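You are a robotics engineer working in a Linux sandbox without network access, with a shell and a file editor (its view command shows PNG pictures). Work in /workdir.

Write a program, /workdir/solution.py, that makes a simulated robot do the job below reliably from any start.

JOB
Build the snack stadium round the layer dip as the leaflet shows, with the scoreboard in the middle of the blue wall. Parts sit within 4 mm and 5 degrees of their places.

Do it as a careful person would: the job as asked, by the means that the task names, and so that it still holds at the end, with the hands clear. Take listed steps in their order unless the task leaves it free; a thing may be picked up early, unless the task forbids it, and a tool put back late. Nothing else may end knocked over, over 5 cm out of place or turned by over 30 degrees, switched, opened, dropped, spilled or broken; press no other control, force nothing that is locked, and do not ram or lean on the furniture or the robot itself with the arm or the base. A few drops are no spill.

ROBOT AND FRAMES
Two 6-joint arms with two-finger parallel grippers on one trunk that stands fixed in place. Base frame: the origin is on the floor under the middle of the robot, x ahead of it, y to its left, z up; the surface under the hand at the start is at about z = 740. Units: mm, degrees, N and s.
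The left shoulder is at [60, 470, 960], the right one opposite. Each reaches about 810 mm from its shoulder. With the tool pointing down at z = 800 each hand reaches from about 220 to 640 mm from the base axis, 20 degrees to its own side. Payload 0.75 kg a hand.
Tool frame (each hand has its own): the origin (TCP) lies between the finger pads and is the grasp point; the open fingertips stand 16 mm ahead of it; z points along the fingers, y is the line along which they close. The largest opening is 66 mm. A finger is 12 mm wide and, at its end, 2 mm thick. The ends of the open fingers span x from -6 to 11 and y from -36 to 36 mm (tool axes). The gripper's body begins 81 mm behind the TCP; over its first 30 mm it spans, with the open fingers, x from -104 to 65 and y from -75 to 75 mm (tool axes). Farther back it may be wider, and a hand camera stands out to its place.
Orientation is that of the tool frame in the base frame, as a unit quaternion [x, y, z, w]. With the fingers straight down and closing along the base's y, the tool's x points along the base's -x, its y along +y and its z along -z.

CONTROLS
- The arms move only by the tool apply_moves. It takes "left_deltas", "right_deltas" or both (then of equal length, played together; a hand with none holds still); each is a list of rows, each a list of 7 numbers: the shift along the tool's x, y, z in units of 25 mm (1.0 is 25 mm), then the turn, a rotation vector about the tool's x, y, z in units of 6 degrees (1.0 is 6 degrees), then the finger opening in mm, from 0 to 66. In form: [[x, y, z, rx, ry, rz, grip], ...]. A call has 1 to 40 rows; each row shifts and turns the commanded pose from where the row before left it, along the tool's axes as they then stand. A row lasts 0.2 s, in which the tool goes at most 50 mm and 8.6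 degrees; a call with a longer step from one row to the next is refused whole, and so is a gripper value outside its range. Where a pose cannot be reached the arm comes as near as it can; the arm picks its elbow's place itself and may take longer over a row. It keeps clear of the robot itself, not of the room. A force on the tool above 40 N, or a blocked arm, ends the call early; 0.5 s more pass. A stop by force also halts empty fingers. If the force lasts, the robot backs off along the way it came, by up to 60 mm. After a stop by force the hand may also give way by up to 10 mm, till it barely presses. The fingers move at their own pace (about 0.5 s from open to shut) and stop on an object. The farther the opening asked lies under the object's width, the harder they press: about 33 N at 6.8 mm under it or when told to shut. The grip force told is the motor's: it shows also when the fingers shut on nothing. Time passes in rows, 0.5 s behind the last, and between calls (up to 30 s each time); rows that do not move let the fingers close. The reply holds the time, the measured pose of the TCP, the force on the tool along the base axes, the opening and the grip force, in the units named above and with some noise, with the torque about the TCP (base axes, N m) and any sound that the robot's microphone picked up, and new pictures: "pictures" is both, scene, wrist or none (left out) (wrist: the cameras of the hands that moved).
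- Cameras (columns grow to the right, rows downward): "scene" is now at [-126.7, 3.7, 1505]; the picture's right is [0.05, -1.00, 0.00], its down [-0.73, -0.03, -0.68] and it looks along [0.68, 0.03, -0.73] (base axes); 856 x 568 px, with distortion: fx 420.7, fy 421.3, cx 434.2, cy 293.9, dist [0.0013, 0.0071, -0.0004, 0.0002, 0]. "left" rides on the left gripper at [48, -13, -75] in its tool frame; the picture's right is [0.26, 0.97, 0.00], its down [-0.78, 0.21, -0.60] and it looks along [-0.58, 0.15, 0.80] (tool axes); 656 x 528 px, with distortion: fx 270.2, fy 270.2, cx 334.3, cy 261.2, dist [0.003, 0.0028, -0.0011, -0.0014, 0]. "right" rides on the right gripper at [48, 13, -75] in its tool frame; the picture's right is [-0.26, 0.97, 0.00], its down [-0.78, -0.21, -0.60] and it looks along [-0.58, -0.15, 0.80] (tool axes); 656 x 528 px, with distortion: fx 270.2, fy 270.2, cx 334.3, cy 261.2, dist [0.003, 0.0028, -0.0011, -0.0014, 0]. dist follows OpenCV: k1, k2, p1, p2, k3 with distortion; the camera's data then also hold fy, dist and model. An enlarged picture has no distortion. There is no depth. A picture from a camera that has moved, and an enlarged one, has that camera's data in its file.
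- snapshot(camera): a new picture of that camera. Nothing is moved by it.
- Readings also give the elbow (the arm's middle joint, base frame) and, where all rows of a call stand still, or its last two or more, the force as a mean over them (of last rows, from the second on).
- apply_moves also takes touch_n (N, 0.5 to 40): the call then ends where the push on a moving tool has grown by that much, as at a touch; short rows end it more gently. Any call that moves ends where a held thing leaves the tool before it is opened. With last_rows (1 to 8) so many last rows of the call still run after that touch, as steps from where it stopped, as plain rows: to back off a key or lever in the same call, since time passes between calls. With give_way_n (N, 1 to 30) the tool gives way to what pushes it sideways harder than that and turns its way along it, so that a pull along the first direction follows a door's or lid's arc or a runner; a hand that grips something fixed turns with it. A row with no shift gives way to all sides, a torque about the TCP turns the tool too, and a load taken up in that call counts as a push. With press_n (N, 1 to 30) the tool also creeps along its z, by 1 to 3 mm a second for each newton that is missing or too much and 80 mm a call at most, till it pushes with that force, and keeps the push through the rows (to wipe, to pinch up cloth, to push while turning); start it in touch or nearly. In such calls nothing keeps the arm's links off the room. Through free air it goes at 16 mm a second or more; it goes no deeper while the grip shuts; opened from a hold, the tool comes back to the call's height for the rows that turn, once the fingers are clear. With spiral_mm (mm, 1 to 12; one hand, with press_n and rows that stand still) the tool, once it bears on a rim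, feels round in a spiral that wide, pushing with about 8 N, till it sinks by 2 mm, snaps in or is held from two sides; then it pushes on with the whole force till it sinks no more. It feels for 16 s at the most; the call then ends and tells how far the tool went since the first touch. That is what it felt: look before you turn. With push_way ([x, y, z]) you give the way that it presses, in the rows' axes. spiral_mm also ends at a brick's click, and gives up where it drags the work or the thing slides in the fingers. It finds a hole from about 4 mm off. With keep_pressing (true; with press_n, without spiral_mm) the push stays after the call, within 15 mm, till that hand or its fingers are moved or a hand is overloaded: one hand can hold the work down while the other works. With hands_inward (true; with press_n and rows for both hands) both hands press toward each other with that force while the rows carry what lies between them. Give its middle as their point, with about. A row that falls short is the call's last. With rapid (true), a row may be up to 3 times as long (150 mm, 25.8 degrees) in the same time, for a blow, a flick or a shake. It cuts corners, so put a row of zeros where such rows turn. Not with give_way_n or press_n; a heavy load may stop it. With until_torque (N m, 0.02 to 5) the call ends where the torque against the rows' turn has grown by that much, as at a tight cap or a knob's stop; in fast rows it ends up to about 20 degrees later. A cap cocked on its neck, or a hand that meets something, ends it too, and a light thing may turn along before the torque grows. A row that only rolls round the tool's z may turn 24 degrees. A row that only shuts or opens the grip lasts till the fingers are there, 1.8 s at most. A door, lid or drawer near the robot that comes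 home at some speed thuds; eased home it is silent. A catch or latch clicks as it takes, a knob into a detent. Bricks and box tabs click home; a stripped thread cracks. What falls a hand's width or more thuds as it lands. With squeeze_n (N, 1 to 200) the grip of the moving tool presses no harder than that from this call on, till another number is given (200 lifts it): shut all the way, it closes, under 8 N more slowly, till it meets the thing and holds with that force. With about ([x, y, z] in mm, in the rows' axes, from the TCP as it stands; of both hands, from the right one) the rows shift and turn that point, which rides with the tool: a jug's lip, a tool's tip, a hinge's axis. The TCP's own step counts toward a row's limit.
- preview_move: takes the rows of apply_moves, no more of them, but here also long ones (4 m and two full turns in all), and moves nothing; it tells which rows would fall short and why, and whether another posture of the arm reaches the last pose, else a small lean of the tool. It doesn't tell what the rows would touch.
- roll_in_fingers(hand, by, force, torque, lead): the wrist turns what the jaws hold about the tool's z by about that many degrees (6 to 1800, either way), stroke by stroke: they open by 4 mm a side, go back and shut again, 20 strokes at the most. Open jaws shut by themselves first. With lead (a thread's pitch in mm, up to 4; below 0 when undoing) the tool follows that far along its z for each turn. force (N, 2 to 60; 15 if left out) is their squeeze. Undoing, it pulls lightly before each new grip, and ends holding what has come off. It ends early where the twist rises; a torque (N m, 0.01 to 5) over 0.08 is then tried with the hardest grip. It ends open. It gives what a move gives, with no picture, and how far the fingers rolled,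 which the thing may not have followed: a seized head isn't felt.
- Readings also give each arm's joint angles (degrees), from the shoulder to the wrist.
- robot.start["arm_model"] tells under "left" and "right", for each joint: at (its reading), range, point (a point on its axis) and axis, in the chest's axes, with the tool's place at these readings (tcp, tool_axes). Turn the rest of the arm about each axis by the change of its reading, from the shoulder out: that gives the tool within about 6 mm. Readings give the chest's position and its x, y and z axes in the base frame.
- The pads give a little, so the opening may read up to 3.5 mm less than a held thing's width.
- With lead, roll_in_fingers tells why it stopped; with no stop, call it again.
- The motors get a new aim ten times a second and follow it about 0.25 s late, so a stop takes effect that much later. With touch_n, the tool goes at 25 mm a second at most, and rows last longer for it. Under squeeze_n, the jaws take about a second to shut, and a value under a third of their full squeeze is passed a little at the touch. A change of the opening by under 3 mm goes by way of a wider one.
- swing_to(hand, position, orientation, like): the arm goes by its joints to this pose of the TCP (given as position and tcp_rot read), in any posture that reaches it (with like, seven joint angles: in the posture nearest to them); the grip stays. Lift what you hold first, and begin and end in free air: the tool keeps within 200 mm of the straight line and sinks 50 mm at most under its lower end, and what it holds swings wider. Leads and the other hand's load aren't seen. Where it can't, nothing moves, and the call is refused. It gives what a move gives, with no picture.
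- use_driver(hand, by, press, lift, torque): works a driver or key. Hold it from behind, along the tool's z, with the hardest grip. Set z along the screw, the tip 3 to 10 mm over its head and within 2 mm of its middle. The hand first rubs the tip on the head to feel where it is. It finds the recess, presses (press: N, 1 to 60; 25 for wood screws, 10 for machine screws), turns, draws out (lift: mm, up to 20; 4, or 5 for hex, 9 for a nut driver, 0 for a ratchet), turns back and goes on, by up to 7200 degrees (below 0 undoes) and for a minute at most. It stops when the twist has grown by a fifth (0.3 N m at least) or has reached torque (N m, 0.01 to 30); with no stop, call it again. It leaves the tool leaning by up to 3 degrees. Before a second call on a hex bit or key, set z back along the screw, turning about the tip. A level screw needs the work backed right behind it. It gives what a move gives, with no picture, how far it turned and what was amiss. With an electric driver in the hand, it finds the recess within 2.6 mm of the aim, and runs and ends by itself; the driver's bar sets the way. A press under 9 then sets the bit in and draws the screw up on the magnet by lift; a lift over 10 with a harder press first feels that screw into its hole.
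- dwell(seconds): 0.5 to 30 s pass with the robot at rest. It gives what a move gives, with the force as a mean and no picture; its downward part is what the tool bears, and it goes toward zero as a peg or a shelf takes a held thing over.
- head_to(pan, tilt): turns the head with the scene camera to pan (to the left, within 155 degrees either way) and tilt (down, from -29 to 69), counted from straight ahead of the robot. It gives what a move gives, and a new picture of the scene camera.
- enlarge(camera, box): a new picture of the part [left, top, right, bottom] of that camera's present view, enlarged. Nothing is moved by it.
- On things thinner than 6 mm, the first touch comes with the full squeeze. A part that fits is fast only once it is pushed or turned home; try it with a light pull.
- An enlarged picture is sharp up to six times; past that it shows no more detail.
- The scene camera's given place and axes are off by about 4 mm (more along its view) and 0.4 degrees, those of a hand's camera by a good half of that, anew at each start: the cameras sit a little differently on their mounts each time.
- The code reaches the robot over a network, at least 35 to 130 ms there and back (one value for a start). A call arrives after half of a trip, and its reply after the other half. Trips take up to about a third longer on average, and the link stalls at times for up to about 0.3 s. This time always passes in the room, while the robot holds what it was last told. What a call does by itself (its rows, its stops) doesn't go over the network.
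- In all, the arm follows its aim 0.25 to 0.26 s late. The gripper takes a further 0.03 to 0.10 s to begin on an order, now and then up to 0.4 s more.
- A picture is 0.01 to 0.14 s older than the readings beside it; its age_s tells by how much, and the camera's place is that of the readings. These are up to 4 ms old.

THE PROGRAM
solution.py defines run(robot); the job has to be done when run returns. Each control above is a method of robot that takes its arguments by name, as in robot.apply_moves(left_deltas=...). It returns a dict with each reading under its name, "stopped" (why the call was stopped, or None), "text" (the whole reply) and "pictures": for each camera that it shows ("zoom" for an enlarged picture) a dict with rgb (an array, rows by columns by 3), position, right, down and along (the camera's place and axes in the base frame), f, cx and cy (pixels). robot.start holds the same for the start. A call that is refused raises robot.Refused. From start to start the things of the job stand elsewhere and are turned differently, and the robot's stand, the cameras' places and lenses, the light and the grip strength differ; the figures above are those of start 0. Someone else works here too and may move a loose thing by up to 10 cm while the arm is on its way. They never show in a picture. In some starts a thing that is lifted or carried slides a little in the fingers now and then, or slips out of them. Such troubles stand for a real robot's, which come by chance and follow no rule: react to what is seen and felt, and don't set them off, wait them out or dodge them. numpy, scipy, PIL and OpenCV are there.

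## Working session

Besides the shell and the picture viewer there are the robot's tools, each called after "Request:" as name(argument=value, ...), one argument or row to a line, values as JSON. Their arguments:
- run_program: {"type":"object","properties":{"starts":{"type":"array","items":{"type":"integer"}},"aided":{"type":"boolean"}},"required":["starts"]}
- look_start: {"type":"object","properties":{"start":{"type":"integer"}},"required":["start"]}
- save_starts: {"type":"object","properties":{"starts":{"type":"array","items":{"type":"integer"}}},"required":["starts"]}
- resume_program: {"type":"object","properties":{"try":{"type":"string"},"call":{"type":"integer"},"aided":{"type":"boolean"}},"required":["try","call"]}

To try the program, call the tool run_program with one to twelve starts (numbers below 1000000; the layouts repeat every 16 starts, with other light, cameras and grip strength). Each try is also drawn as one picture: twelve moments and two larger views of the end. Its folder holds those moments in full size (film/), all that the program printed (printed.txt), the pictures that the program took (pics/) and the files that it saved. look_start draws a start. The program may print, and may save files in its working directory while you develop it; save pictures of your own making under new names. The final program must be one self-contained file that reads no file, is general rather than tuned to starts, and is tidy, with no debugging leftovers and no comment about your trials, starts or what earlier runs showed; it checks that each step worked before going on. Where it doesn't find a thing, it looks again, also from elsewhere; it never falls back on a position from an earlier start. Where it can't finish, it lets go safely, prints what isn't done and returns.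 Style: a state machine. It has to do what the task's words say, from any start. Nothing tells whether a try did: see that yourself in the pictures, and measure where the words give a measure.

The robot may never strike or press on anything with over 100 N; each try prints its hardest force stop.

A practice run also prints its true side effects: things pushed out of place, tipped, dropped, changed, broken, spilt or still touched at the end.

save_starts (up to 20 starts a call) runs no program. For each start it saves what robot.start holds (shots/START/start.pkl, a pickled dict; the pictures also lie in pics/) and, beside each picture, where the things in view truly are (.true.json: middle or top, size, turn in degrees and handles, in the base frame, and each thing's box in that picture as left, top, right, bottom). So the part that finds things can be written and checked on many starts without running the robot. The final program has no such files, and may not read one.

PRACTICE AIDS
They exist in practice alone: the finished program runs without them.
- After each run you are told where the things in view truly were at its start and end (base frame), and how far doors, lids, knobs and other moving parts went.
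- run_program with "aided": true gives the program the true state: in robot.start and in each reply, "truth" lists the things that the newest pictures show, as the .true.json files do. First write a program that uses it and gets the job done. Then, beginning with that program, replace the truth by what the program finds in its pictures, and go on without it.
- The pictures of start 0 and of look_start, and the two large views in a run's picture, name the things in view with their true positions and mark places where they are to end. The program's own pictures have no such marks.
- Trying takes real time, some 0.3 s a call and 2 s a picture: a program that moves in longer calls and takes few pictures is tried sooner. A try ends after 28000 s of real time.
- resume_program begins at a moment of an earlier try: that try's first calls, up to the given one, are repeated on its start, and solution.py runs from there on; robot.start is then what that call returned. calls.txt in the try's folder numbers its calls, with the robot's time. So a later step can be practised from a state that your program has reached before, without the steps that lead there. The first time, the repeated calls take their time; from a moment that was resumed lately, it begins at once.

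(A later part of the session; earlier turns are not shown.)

```bash
cd /workdir; cut -c1-190 runs/004_start0/printed.txt | head -38; cat > dev/view.py <<'EOF'
import pickle,cv2,numpy as np
def load(run):
    import glob
    d=glob.glob(f'/workdir/runs/{run:03d}_*')[0]
    return pickle.load(open(d+'/log.pkl','rb'))
def pics(log):
    return [(d,c,p) for d in log for c,p in d['pictures'].items()]
def sheet(ims,cols,name,scale=1):
    h=max(i.shape[0] for i in ims); w=max(i.shape[1] for i in ims)
    rows=(len(ims)+cols-1)//cols
    S=np.zeros((rows*h,cols*w,3),np.uint8)
    for k,i in enumerate(ims): S[k//cols*h:k//cols*h+i.shape[0],k%cols*w:k%cols*w+i.shape[1]]=i
    if scale!=1: S=cv2.resize(S,None,fx=scale,fy=scale,interpolation=cv2.INTER_AREA)
    cv2.imwrite('/workdir/v/'+name+'.png',S[...,::-1])
EOF
cd dev; python3 -c "
from view import *
st,log=load(4)
P=pics(log)
print(len(P),[(d['tag'],c) for d,c,p in P])
sheet([P[i][2]['rgb'] for i in (2,3,4,10,13,21,23,25,26)],3,'a',0.8)
sheet([P[i][2]['rgb'] for i in (28,30,32,34,36,38,40,42)],3,'b',0.9)
"
```

```text
 left t 2.8 cmd [ 330.  640. 1100.] err [-3.2 -0.2 -7.6] [-0.8  -0.11  0.23] F [-7.5, -4.6, -6.7] q [-32.9, -7.7, 0.0, 92.6, 0.7, 95.6, -32.7] w 66.0 
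 right t 6.2 cmd [ 330. -640. 1100.] err [-3.7 -1.5 -8.1] [1.26 0.34 0.  ] F [-7.6, 6.0, -7.8] q [-33.3, -7.2, 0.0, 92.1, 0.8, 96.1, -33.2] w 66.0 
 right t 9.1 cmd [ 400. -250. 1000.] err [-5.4 -1.8 -0.9] [0.34 0.57 0.23] F [-10.2, -5.9, -3.0] q [32.8, 8.8, 0.0, 90.6, 0.6, 81.0, 32.5] w 66.0 
pose right t 10.8 cmd [ 440. -150.  900.] err [-3.7  0.8 -0.6] [0.23 0.57 0.11] F [-11.2, -10.2, -0.4] q [40.3, 31.6, 0.0, 74.9, 0.6, 73.9, 40.0] w 66.0 
pose right t 12.3 cmd [ 440. -150.  830.] err [1.3 4.9 6.7] [ 0.69 -0.11  0.  ] F [2.4, 2.4, 5.0] q [40.2, 36.9, 0.0, 78.3, 0.6, 64.3, 40.0] w 66.0 
pose right t 14.5 cmd [ 440. -150.  830.] err [-0.9  2.7  1.8] [0.59 0.37 0.03] F [-6.7, -5.5, 1.4] q [40.1, 37.0, 0.0, 79.2, 0.8, 63.7, -5.3] w 66.0 
pose right t 16.8 cmd [ 440. -150.  830.] err [-0.2  2.8  1.8] [ 0.73  0.24 -0.32] F [4.0, 3.9, 3.3] q [40.1, 37.0, 0.0, 79.2, 0.7, 63.5, -49.9] w 66.0 
pose right t 19.0 cmd [ 440. -150.  830.] err [-0.9  2.1  0.8] [ 0.6   0.25 -0.54] F [-1.6, -1.5, 1.2] q [40.1, 37.0, 0.0, 79.3, 0.7, 63.5, -94.8] w 66.0 
pose right t 24.6 cmd [ 440. -150.  830.] err [0.  2.5 1. ] [ 0.55  0.14 -0.03] F [-2.2, -1.0, 0.6] q [40.1, 37.1, 0.0, 79.1, 0.6, 63.5, 84.9] w 66.0 
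pose right t 26.9 cmd [ 440. -150.  830.] err [-0.5  1.8  0.9] [ 0.32  0.16 -0.  ] F [2.6, 1.9, 2.5] q [40.1, 37.1, 0.0, 79.1, 0.5, 63.7, 129.8] w 66.0 
pose right t 30.3 cmd [ 400. -100.  860.] err [ 0.4 -0.6 -8.6] [-0.64  0.77 -0.35] F [10.3, 13.2, -3.8] q [53.5, 30.2, 0.0, 89.7, -20.5, 50.9, 65.4] w 66.0 
pose right t 32.8 cmd [480. -55. 830.] err [-1.5  1.7  0. ] [ 0.    0.   -0.33] F [-19.4, -19.9, 0.3] q [44.9, 61.2, 0.0, 33.1, 0.0, 85.8, 0.1] w 66.0 
pose right t 34.8 cmd [480. -55. 830.] err [ -3.2   0.6 -13.4] [-0.71  1.33  0.26] F [13.5, 14.5, -6.0] q [44.7, 42.1, 0.0, 76.5, 1.0, 37.9, -1.2] w 66.0 
pose right t 36.5 cmd [560. -55. 840.] err [ 0.3 -0.4 -0.7] [-0.1   0.93 -0.37] F [-12.9, -10.1, 3.6] q [38.3, 45.5, 0.0, 71.1, 10.7, 24.8, -14.3] w 66.0 
pose right t 38.7 cmd [560. -55. 840.] err [-0.8  0.9 -1.1] [ 0.05  0.62 -0.29] F [-21.4, -11.2, 2.1] q [29.9, 58.2, 0.0, 46.3, 40.3, 60.1, -75.6] w 66.0 
pose right t 42.4 cmd [ 580. -200.  830.] err [-1.9  2.9 -0.2] [0.8  0.46 0.11] F [-24.2, -12.6, 0.8] q [27.4, 59.1, 0.0, 37.3, 1.0, 83.8, 27.2] w 66.0 
pose right t 44.2 cmd [ 580. -200.  830.] err [ -3.3   0.8 -14.4] [-0.33  1.51 -0.09] F [16.0, 10.6, -5.7] q [32.9, 41.7, 0.0, 79.1, -25.6, 37.8, 50.2] w 66.0 
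pose right t 47.6 cmd [ 580. -200.  830.] err [-1.2  0.8 -0.2] [ 0.49  0.65 -0.4 ] F [-23.9, -12.0, -1.5] q [27.3, 59.1, 0.0, 37.3, 0.7, 83.9, -62.4] w 66.0 
pose right t 51.1 cmd [ 370. -200.  830.] err [-1.6  3.5 -5.4] [-0.23  1.03  0.11] F [10.4, 9.6, -4.8] q [41.3, 24.4, 0.0, 103.4, 0.7, 53.0, 40.8] w 66.0 
pose right t 53.9 cmd [380.  80. 860.] err [ 0.7 -1.7 -1.6] [-0.56  0.36 -0.37] F [-8.9, -13.8, 2.8] q [59.7, 42.5, 0.0, 70.5, 0.0, 32.6, -0.1] w 66.0 
pose right t 56.8 cmd [ 440. -150.  900.] err [ -2.6  -1.6 -11.7] [-0.69  1.49  0.11] F [-0.5, 0.2, -7.4] q [40.0, 33.1, 0.0, 74.5, 0.5, 74.1, 39.7] w 66.0 
pose right t 58.4 cmd [ 440. -150. 1000.] err [ -3.   -0.9 -13.3] [-0.57  1.49  0.11] F [-1.0, 0.3, -6.9] q [40.1, 29.4, 0.0, 61.6, 0.5, 90.5, 39.9] w 66.0 
 right t 60.4 cmd [ 440. -150.  830.] err [0.7 2.1 4. ] [ 0.69 -0.11 -0.23] F [3.1, 1.5, 5.3] q [40.1, 36.7, 0.0, 79.3, 0.5, 63.5, 40.0] w 66.0 
 right t 61.8 cmd [ 440. -150.  830.] err [0.4 2.  3.6] [ 0.57 -0.11 -0.23] F [2.4, 2.1, 3.9] q [40.1, 36.7, 0.0, 79.3, 0.5, 63.5, 40.0] w 66.0 
 right t 63.4 cmd [ 440. -150.  830.] err [-0.4  1.5  2.4] [ 0.57  0.   -0.23] F [0.4, 0.0, 3.0] q [40.1, 36.7, 0.0, 79.6, 0.5, 63.3, 40.0] w 46.0 
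 right t 65.1 cmd [ 440. -150.  830.] err [-0.6  1.4  2.1] [ 0.57  0.   -0.23] F [-1.9, -1.7, 2.9] q [40.1, 36.8, 0.0, 79.6, 0.5, 63.3, 40.0] w 26.0 
 right t 66.7 cmd [ 440. -150.  830.] err [-0.7  1.5  1.7] [ 0.46  0.11 -0.23] F [-1.7, -2.3, 3.1] q [40.1, 36.8, 0.0, 79.6, 0.5, 63.3, 40.0] w 12.0 
 right t 68.3 cmd [ 440. -150.  830.] err [-0.9  1.4  1.6] [ 0.46  0.11 -0.23] F [-5.5, -4.0, 1.5] q [40.1, 36.8, 0.0, 79.6, 0.5, 63.4, 40.0] w 6.0 
 right t 69.8 cmd [ 440. -150.  830.] err [-1.   1.3  1.5] [ 0.46  0.23 -0.23] F [-6.7, -6.2, 0.9] q [40.1, 36.8, 0.0, 79.6, 0.5, 63.5, 40.0] w 0.0 
 right t 70.8 cmd [ 440. -150.  900.] err [ -5.2  -2.  -15.7] [-0.8   1.6  -0.23] F [0.5, 1.0, -7.5] q [40.1, 33.0, 0.0, 75.6, 0.5, 73.2, 40.1] w 66.0 
swing 71.6 [ -4.8  -2.6 -15.1] head pan, tilt: [2.7, 47.2] None
after swing right t 72.4 cmd [ 440. -150.  900.] err [ -4.   -2.1 -13.5] [-0.92  1.38 -0.11] F [-4.5, -2.5, -2.9] q [40.1, 32.9, 0.0, 75.2, 0.3, 73.6, 40.1] w 66.0 
swing 73.2 [ -5.2  -2.1 -12.3] head pan, tilt: [2.7, 47.2] None
after swing right t 73.9 cmd [ 442. -150.  900.] err [ -5.1  -2.1 -12.1] [-0.8   1.26 -0.11] F [-8.7, -6.9, -3.4] q [40.0, 32.9, 0.0, 75.0, 0.3, 73.7, 40.0] w 66.0 
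swing 74.7 [-4.9 -1.7 -9.4] head pan, tilt: [2.7, 47.2] None
after swing right t 75.5 cmd [ 444. -150.  900.] err [-4.8 -1.6 -9.3] [-0.57  1.15 -0.11] F [-10.8, -7.8, -1.8] q [39.9, 32.9, 0.0, 74.4, 0.3, 74.0, 39.9] w 66.0 
swing 76.2 [ -4.5  -1.4 -11. ] head pan, tilt: [2.7, 47.2] None
after swing right t 77.0 cmd [ 444. -150.  905.] err [ -4.3  -1.3 -10.8] [-0.69  1.15 -0.11] F [-9.2, -6.6, -2.4] q [39.9, 32.9, 0.0, 73.7, 0.3, 74.8, 39.9] w 66.0 
43 [('clear', 'scene'), ('base', 'zoom'), ('w', 'right'), ('w', 'right'), ('w', 'right'), ('w', 'right'), ('w', 'right'), ('w', 'right'), ('w', 'right'), ('w', 'right'), ('w', 'right'), ('w', 'right'), ('w', 'right'), ('w', 'right'), ('w', 'right'), ('w', 'right'), ('w', 'right'), ('w', 'right'), ('w', 'right'), ('w', 'right'), ('w', 'right'), ('g66', 'right'), ('g46', 'right'), ('g26', 'right'), ('g12', 'right'), ('g6', 'right'), ('g0', 'right'), ('holder', 'left'), ('holder', 'zoom'), ('goal', 'left'), ('goal', 'zoom'), ('pen', 'left'), ('pen', 'zoom'), ('pen', 'left'), ('pen', 'zoom'), ('post', 'left'), ('post', 'zoom'), ('rack', 'left'), ('rack', 'zoom'), ('rack', 'left'), ('rack', 'zoom'), ('score', 'left'), ('score', 'zoom')]
```

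View /workdir/v/a.png

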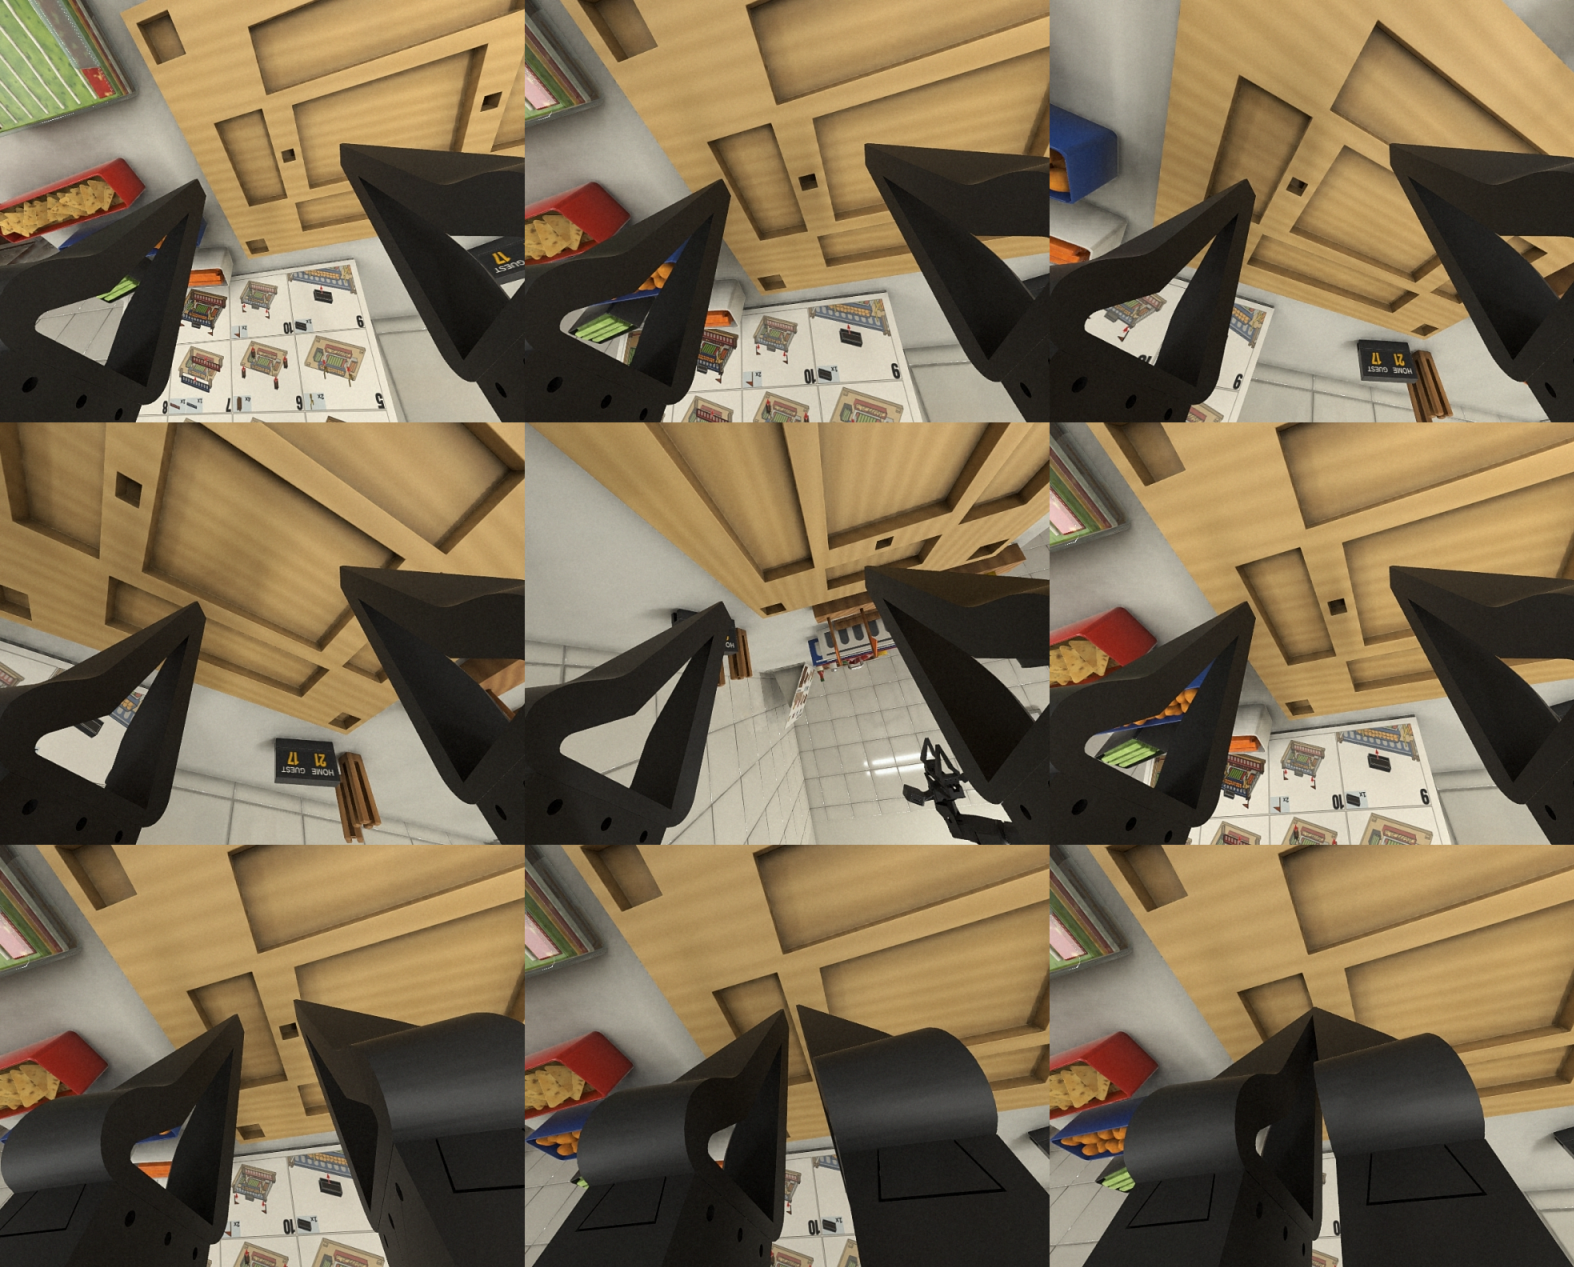

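View /workdir/v/b.png

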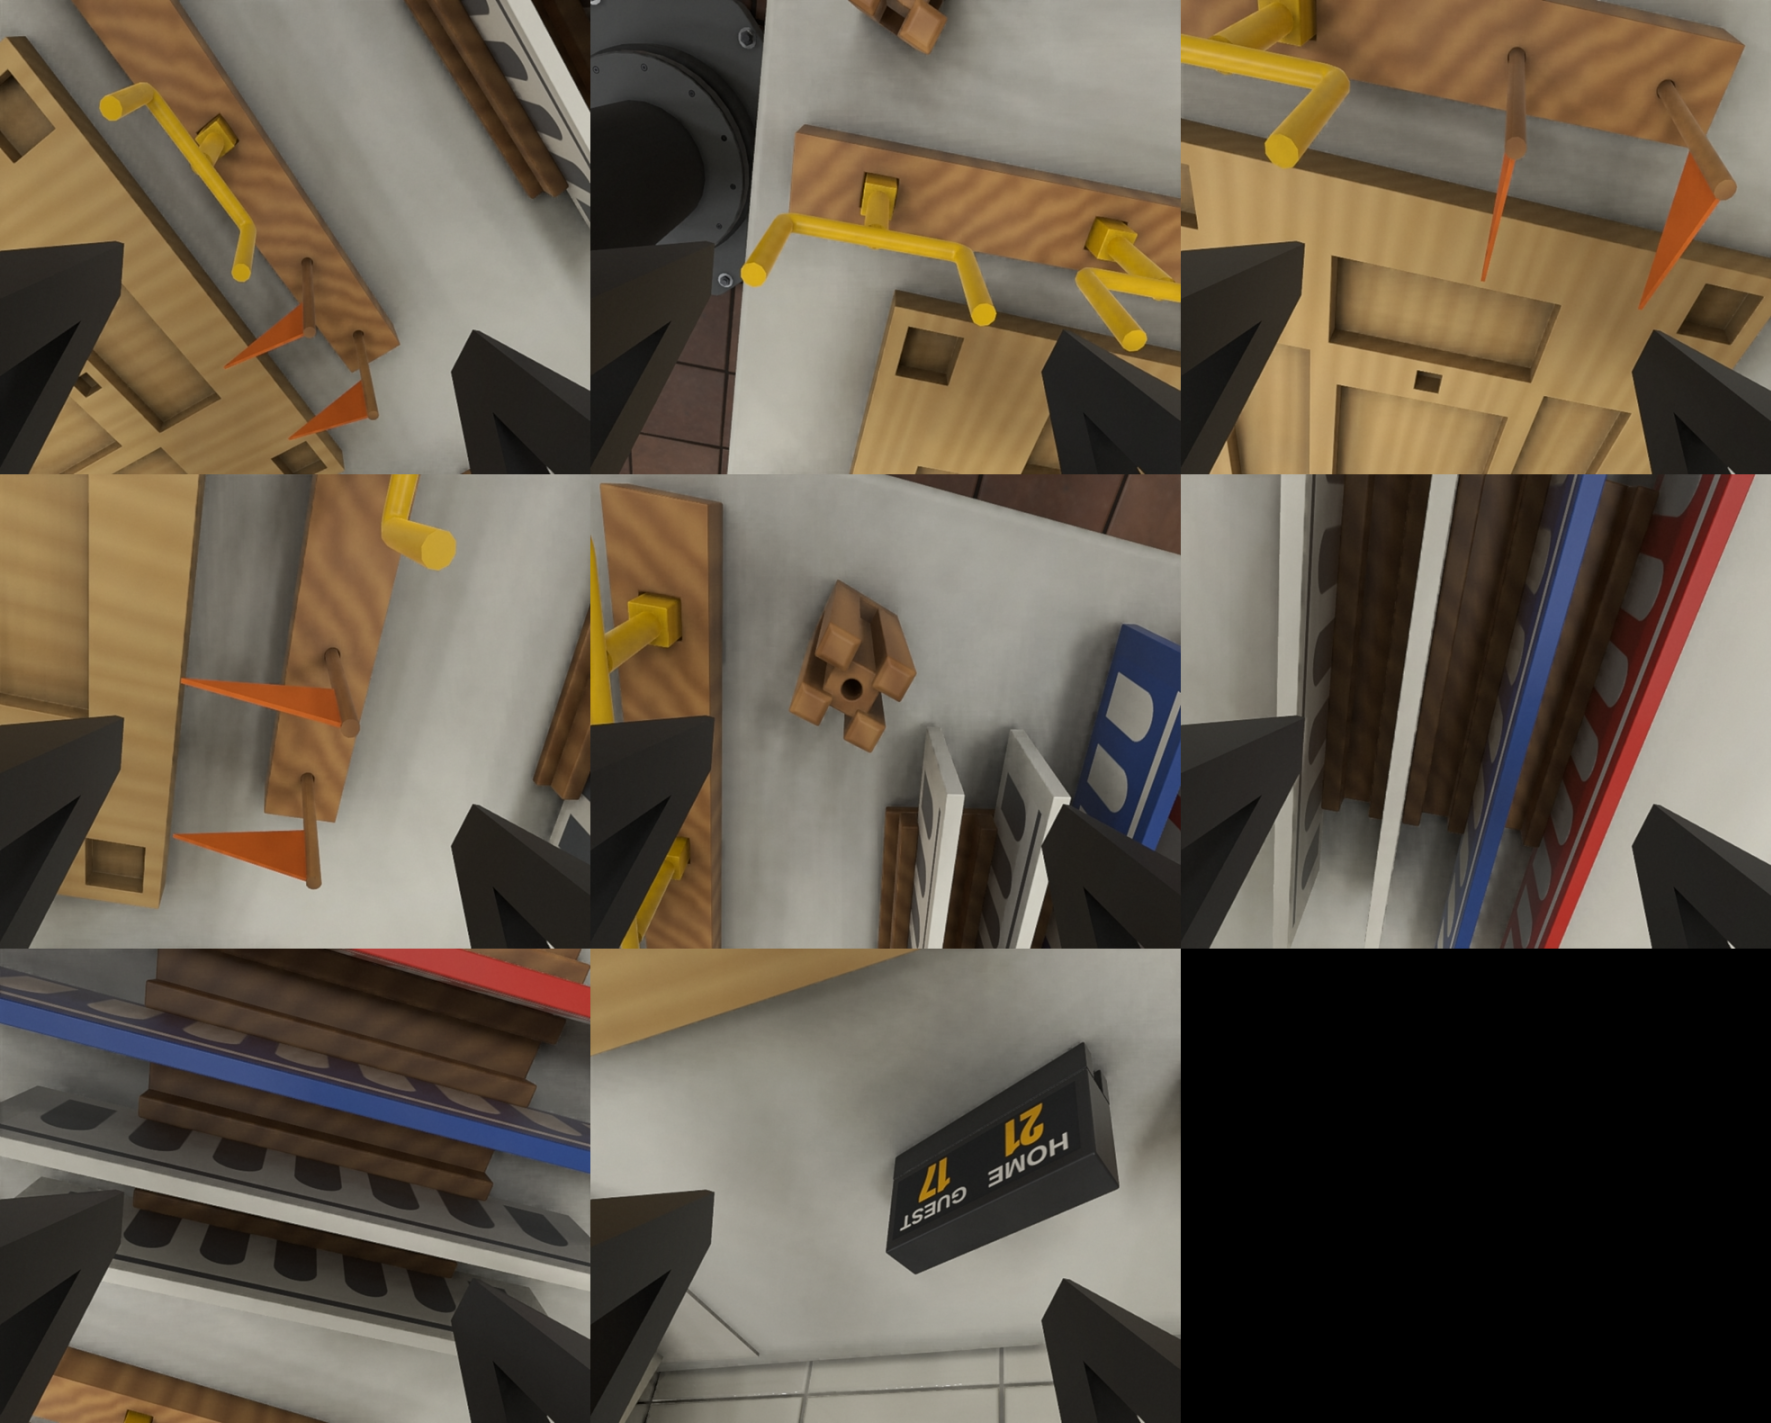

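```bash
cd /workdir/dev
python3 -c "
import cv2,numpy as np
np.set_printoptions(precision=1,suppress=True)
H=cv2.getPerspectiveTransform(np.float32([(91,54),(728,74),(809,502),(32,471)]),np.float32([(-185,142),(185,142),(185,-142),(-185,-142)]))
for n,P in dict(c=[(271,183),(550,192),(561,327),(266,314)],far=[(240,100),(578,111),(584,173),(237,162)],near=[(225,337),(604,351),(612,432),(220,415)],l=[(135,171),(222,174),(212,322),(119,318)],r=[(599,187),(686,190),(711,341),(618,337)],g=[(230,236),(254,237),(253,256),(229,255)],s=[(103,64),(150,65),(147,97),(100,96)],s2=[(724,433),(780,435),(788,485),(730,482)]).items():
    print(n,cv2.perspectiveTransform(np.float32([P]),H)[0].tolist().__repr__() and np.round(cv2.perspectiveTransform(np.float32([P]),H)[0],1).ravel())
"
```

```text
c [-76.3  46.6  76.   47.   75.3 -44.3 -75.9 -42.9]
far [-96.1 108.7  96.1 108.6  95.6  61.7 -95.6  61.2]
near [ -96.2  -58.4   95.9  -58.4   95.5 -106.9  -96.3 -105.8]
l [-151.6   52.  -103.5   52.  -103.4  -49.3 -151.4  -48.9]
r [103.   51.8 150.2  51.8 150.8 -49.7 103.8 -49.3]
g [-96.9   8.1 -84.1   8.  -84.1  -5.  -96.8  -4.9]
s [-177.2  134.1 -149.7  134.5 -149.4  108.7 -176.4  108.3]
s2 [ 150.  -105.   177.1 -104.9  176.5 -133.1  149.2 -132.7]
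```

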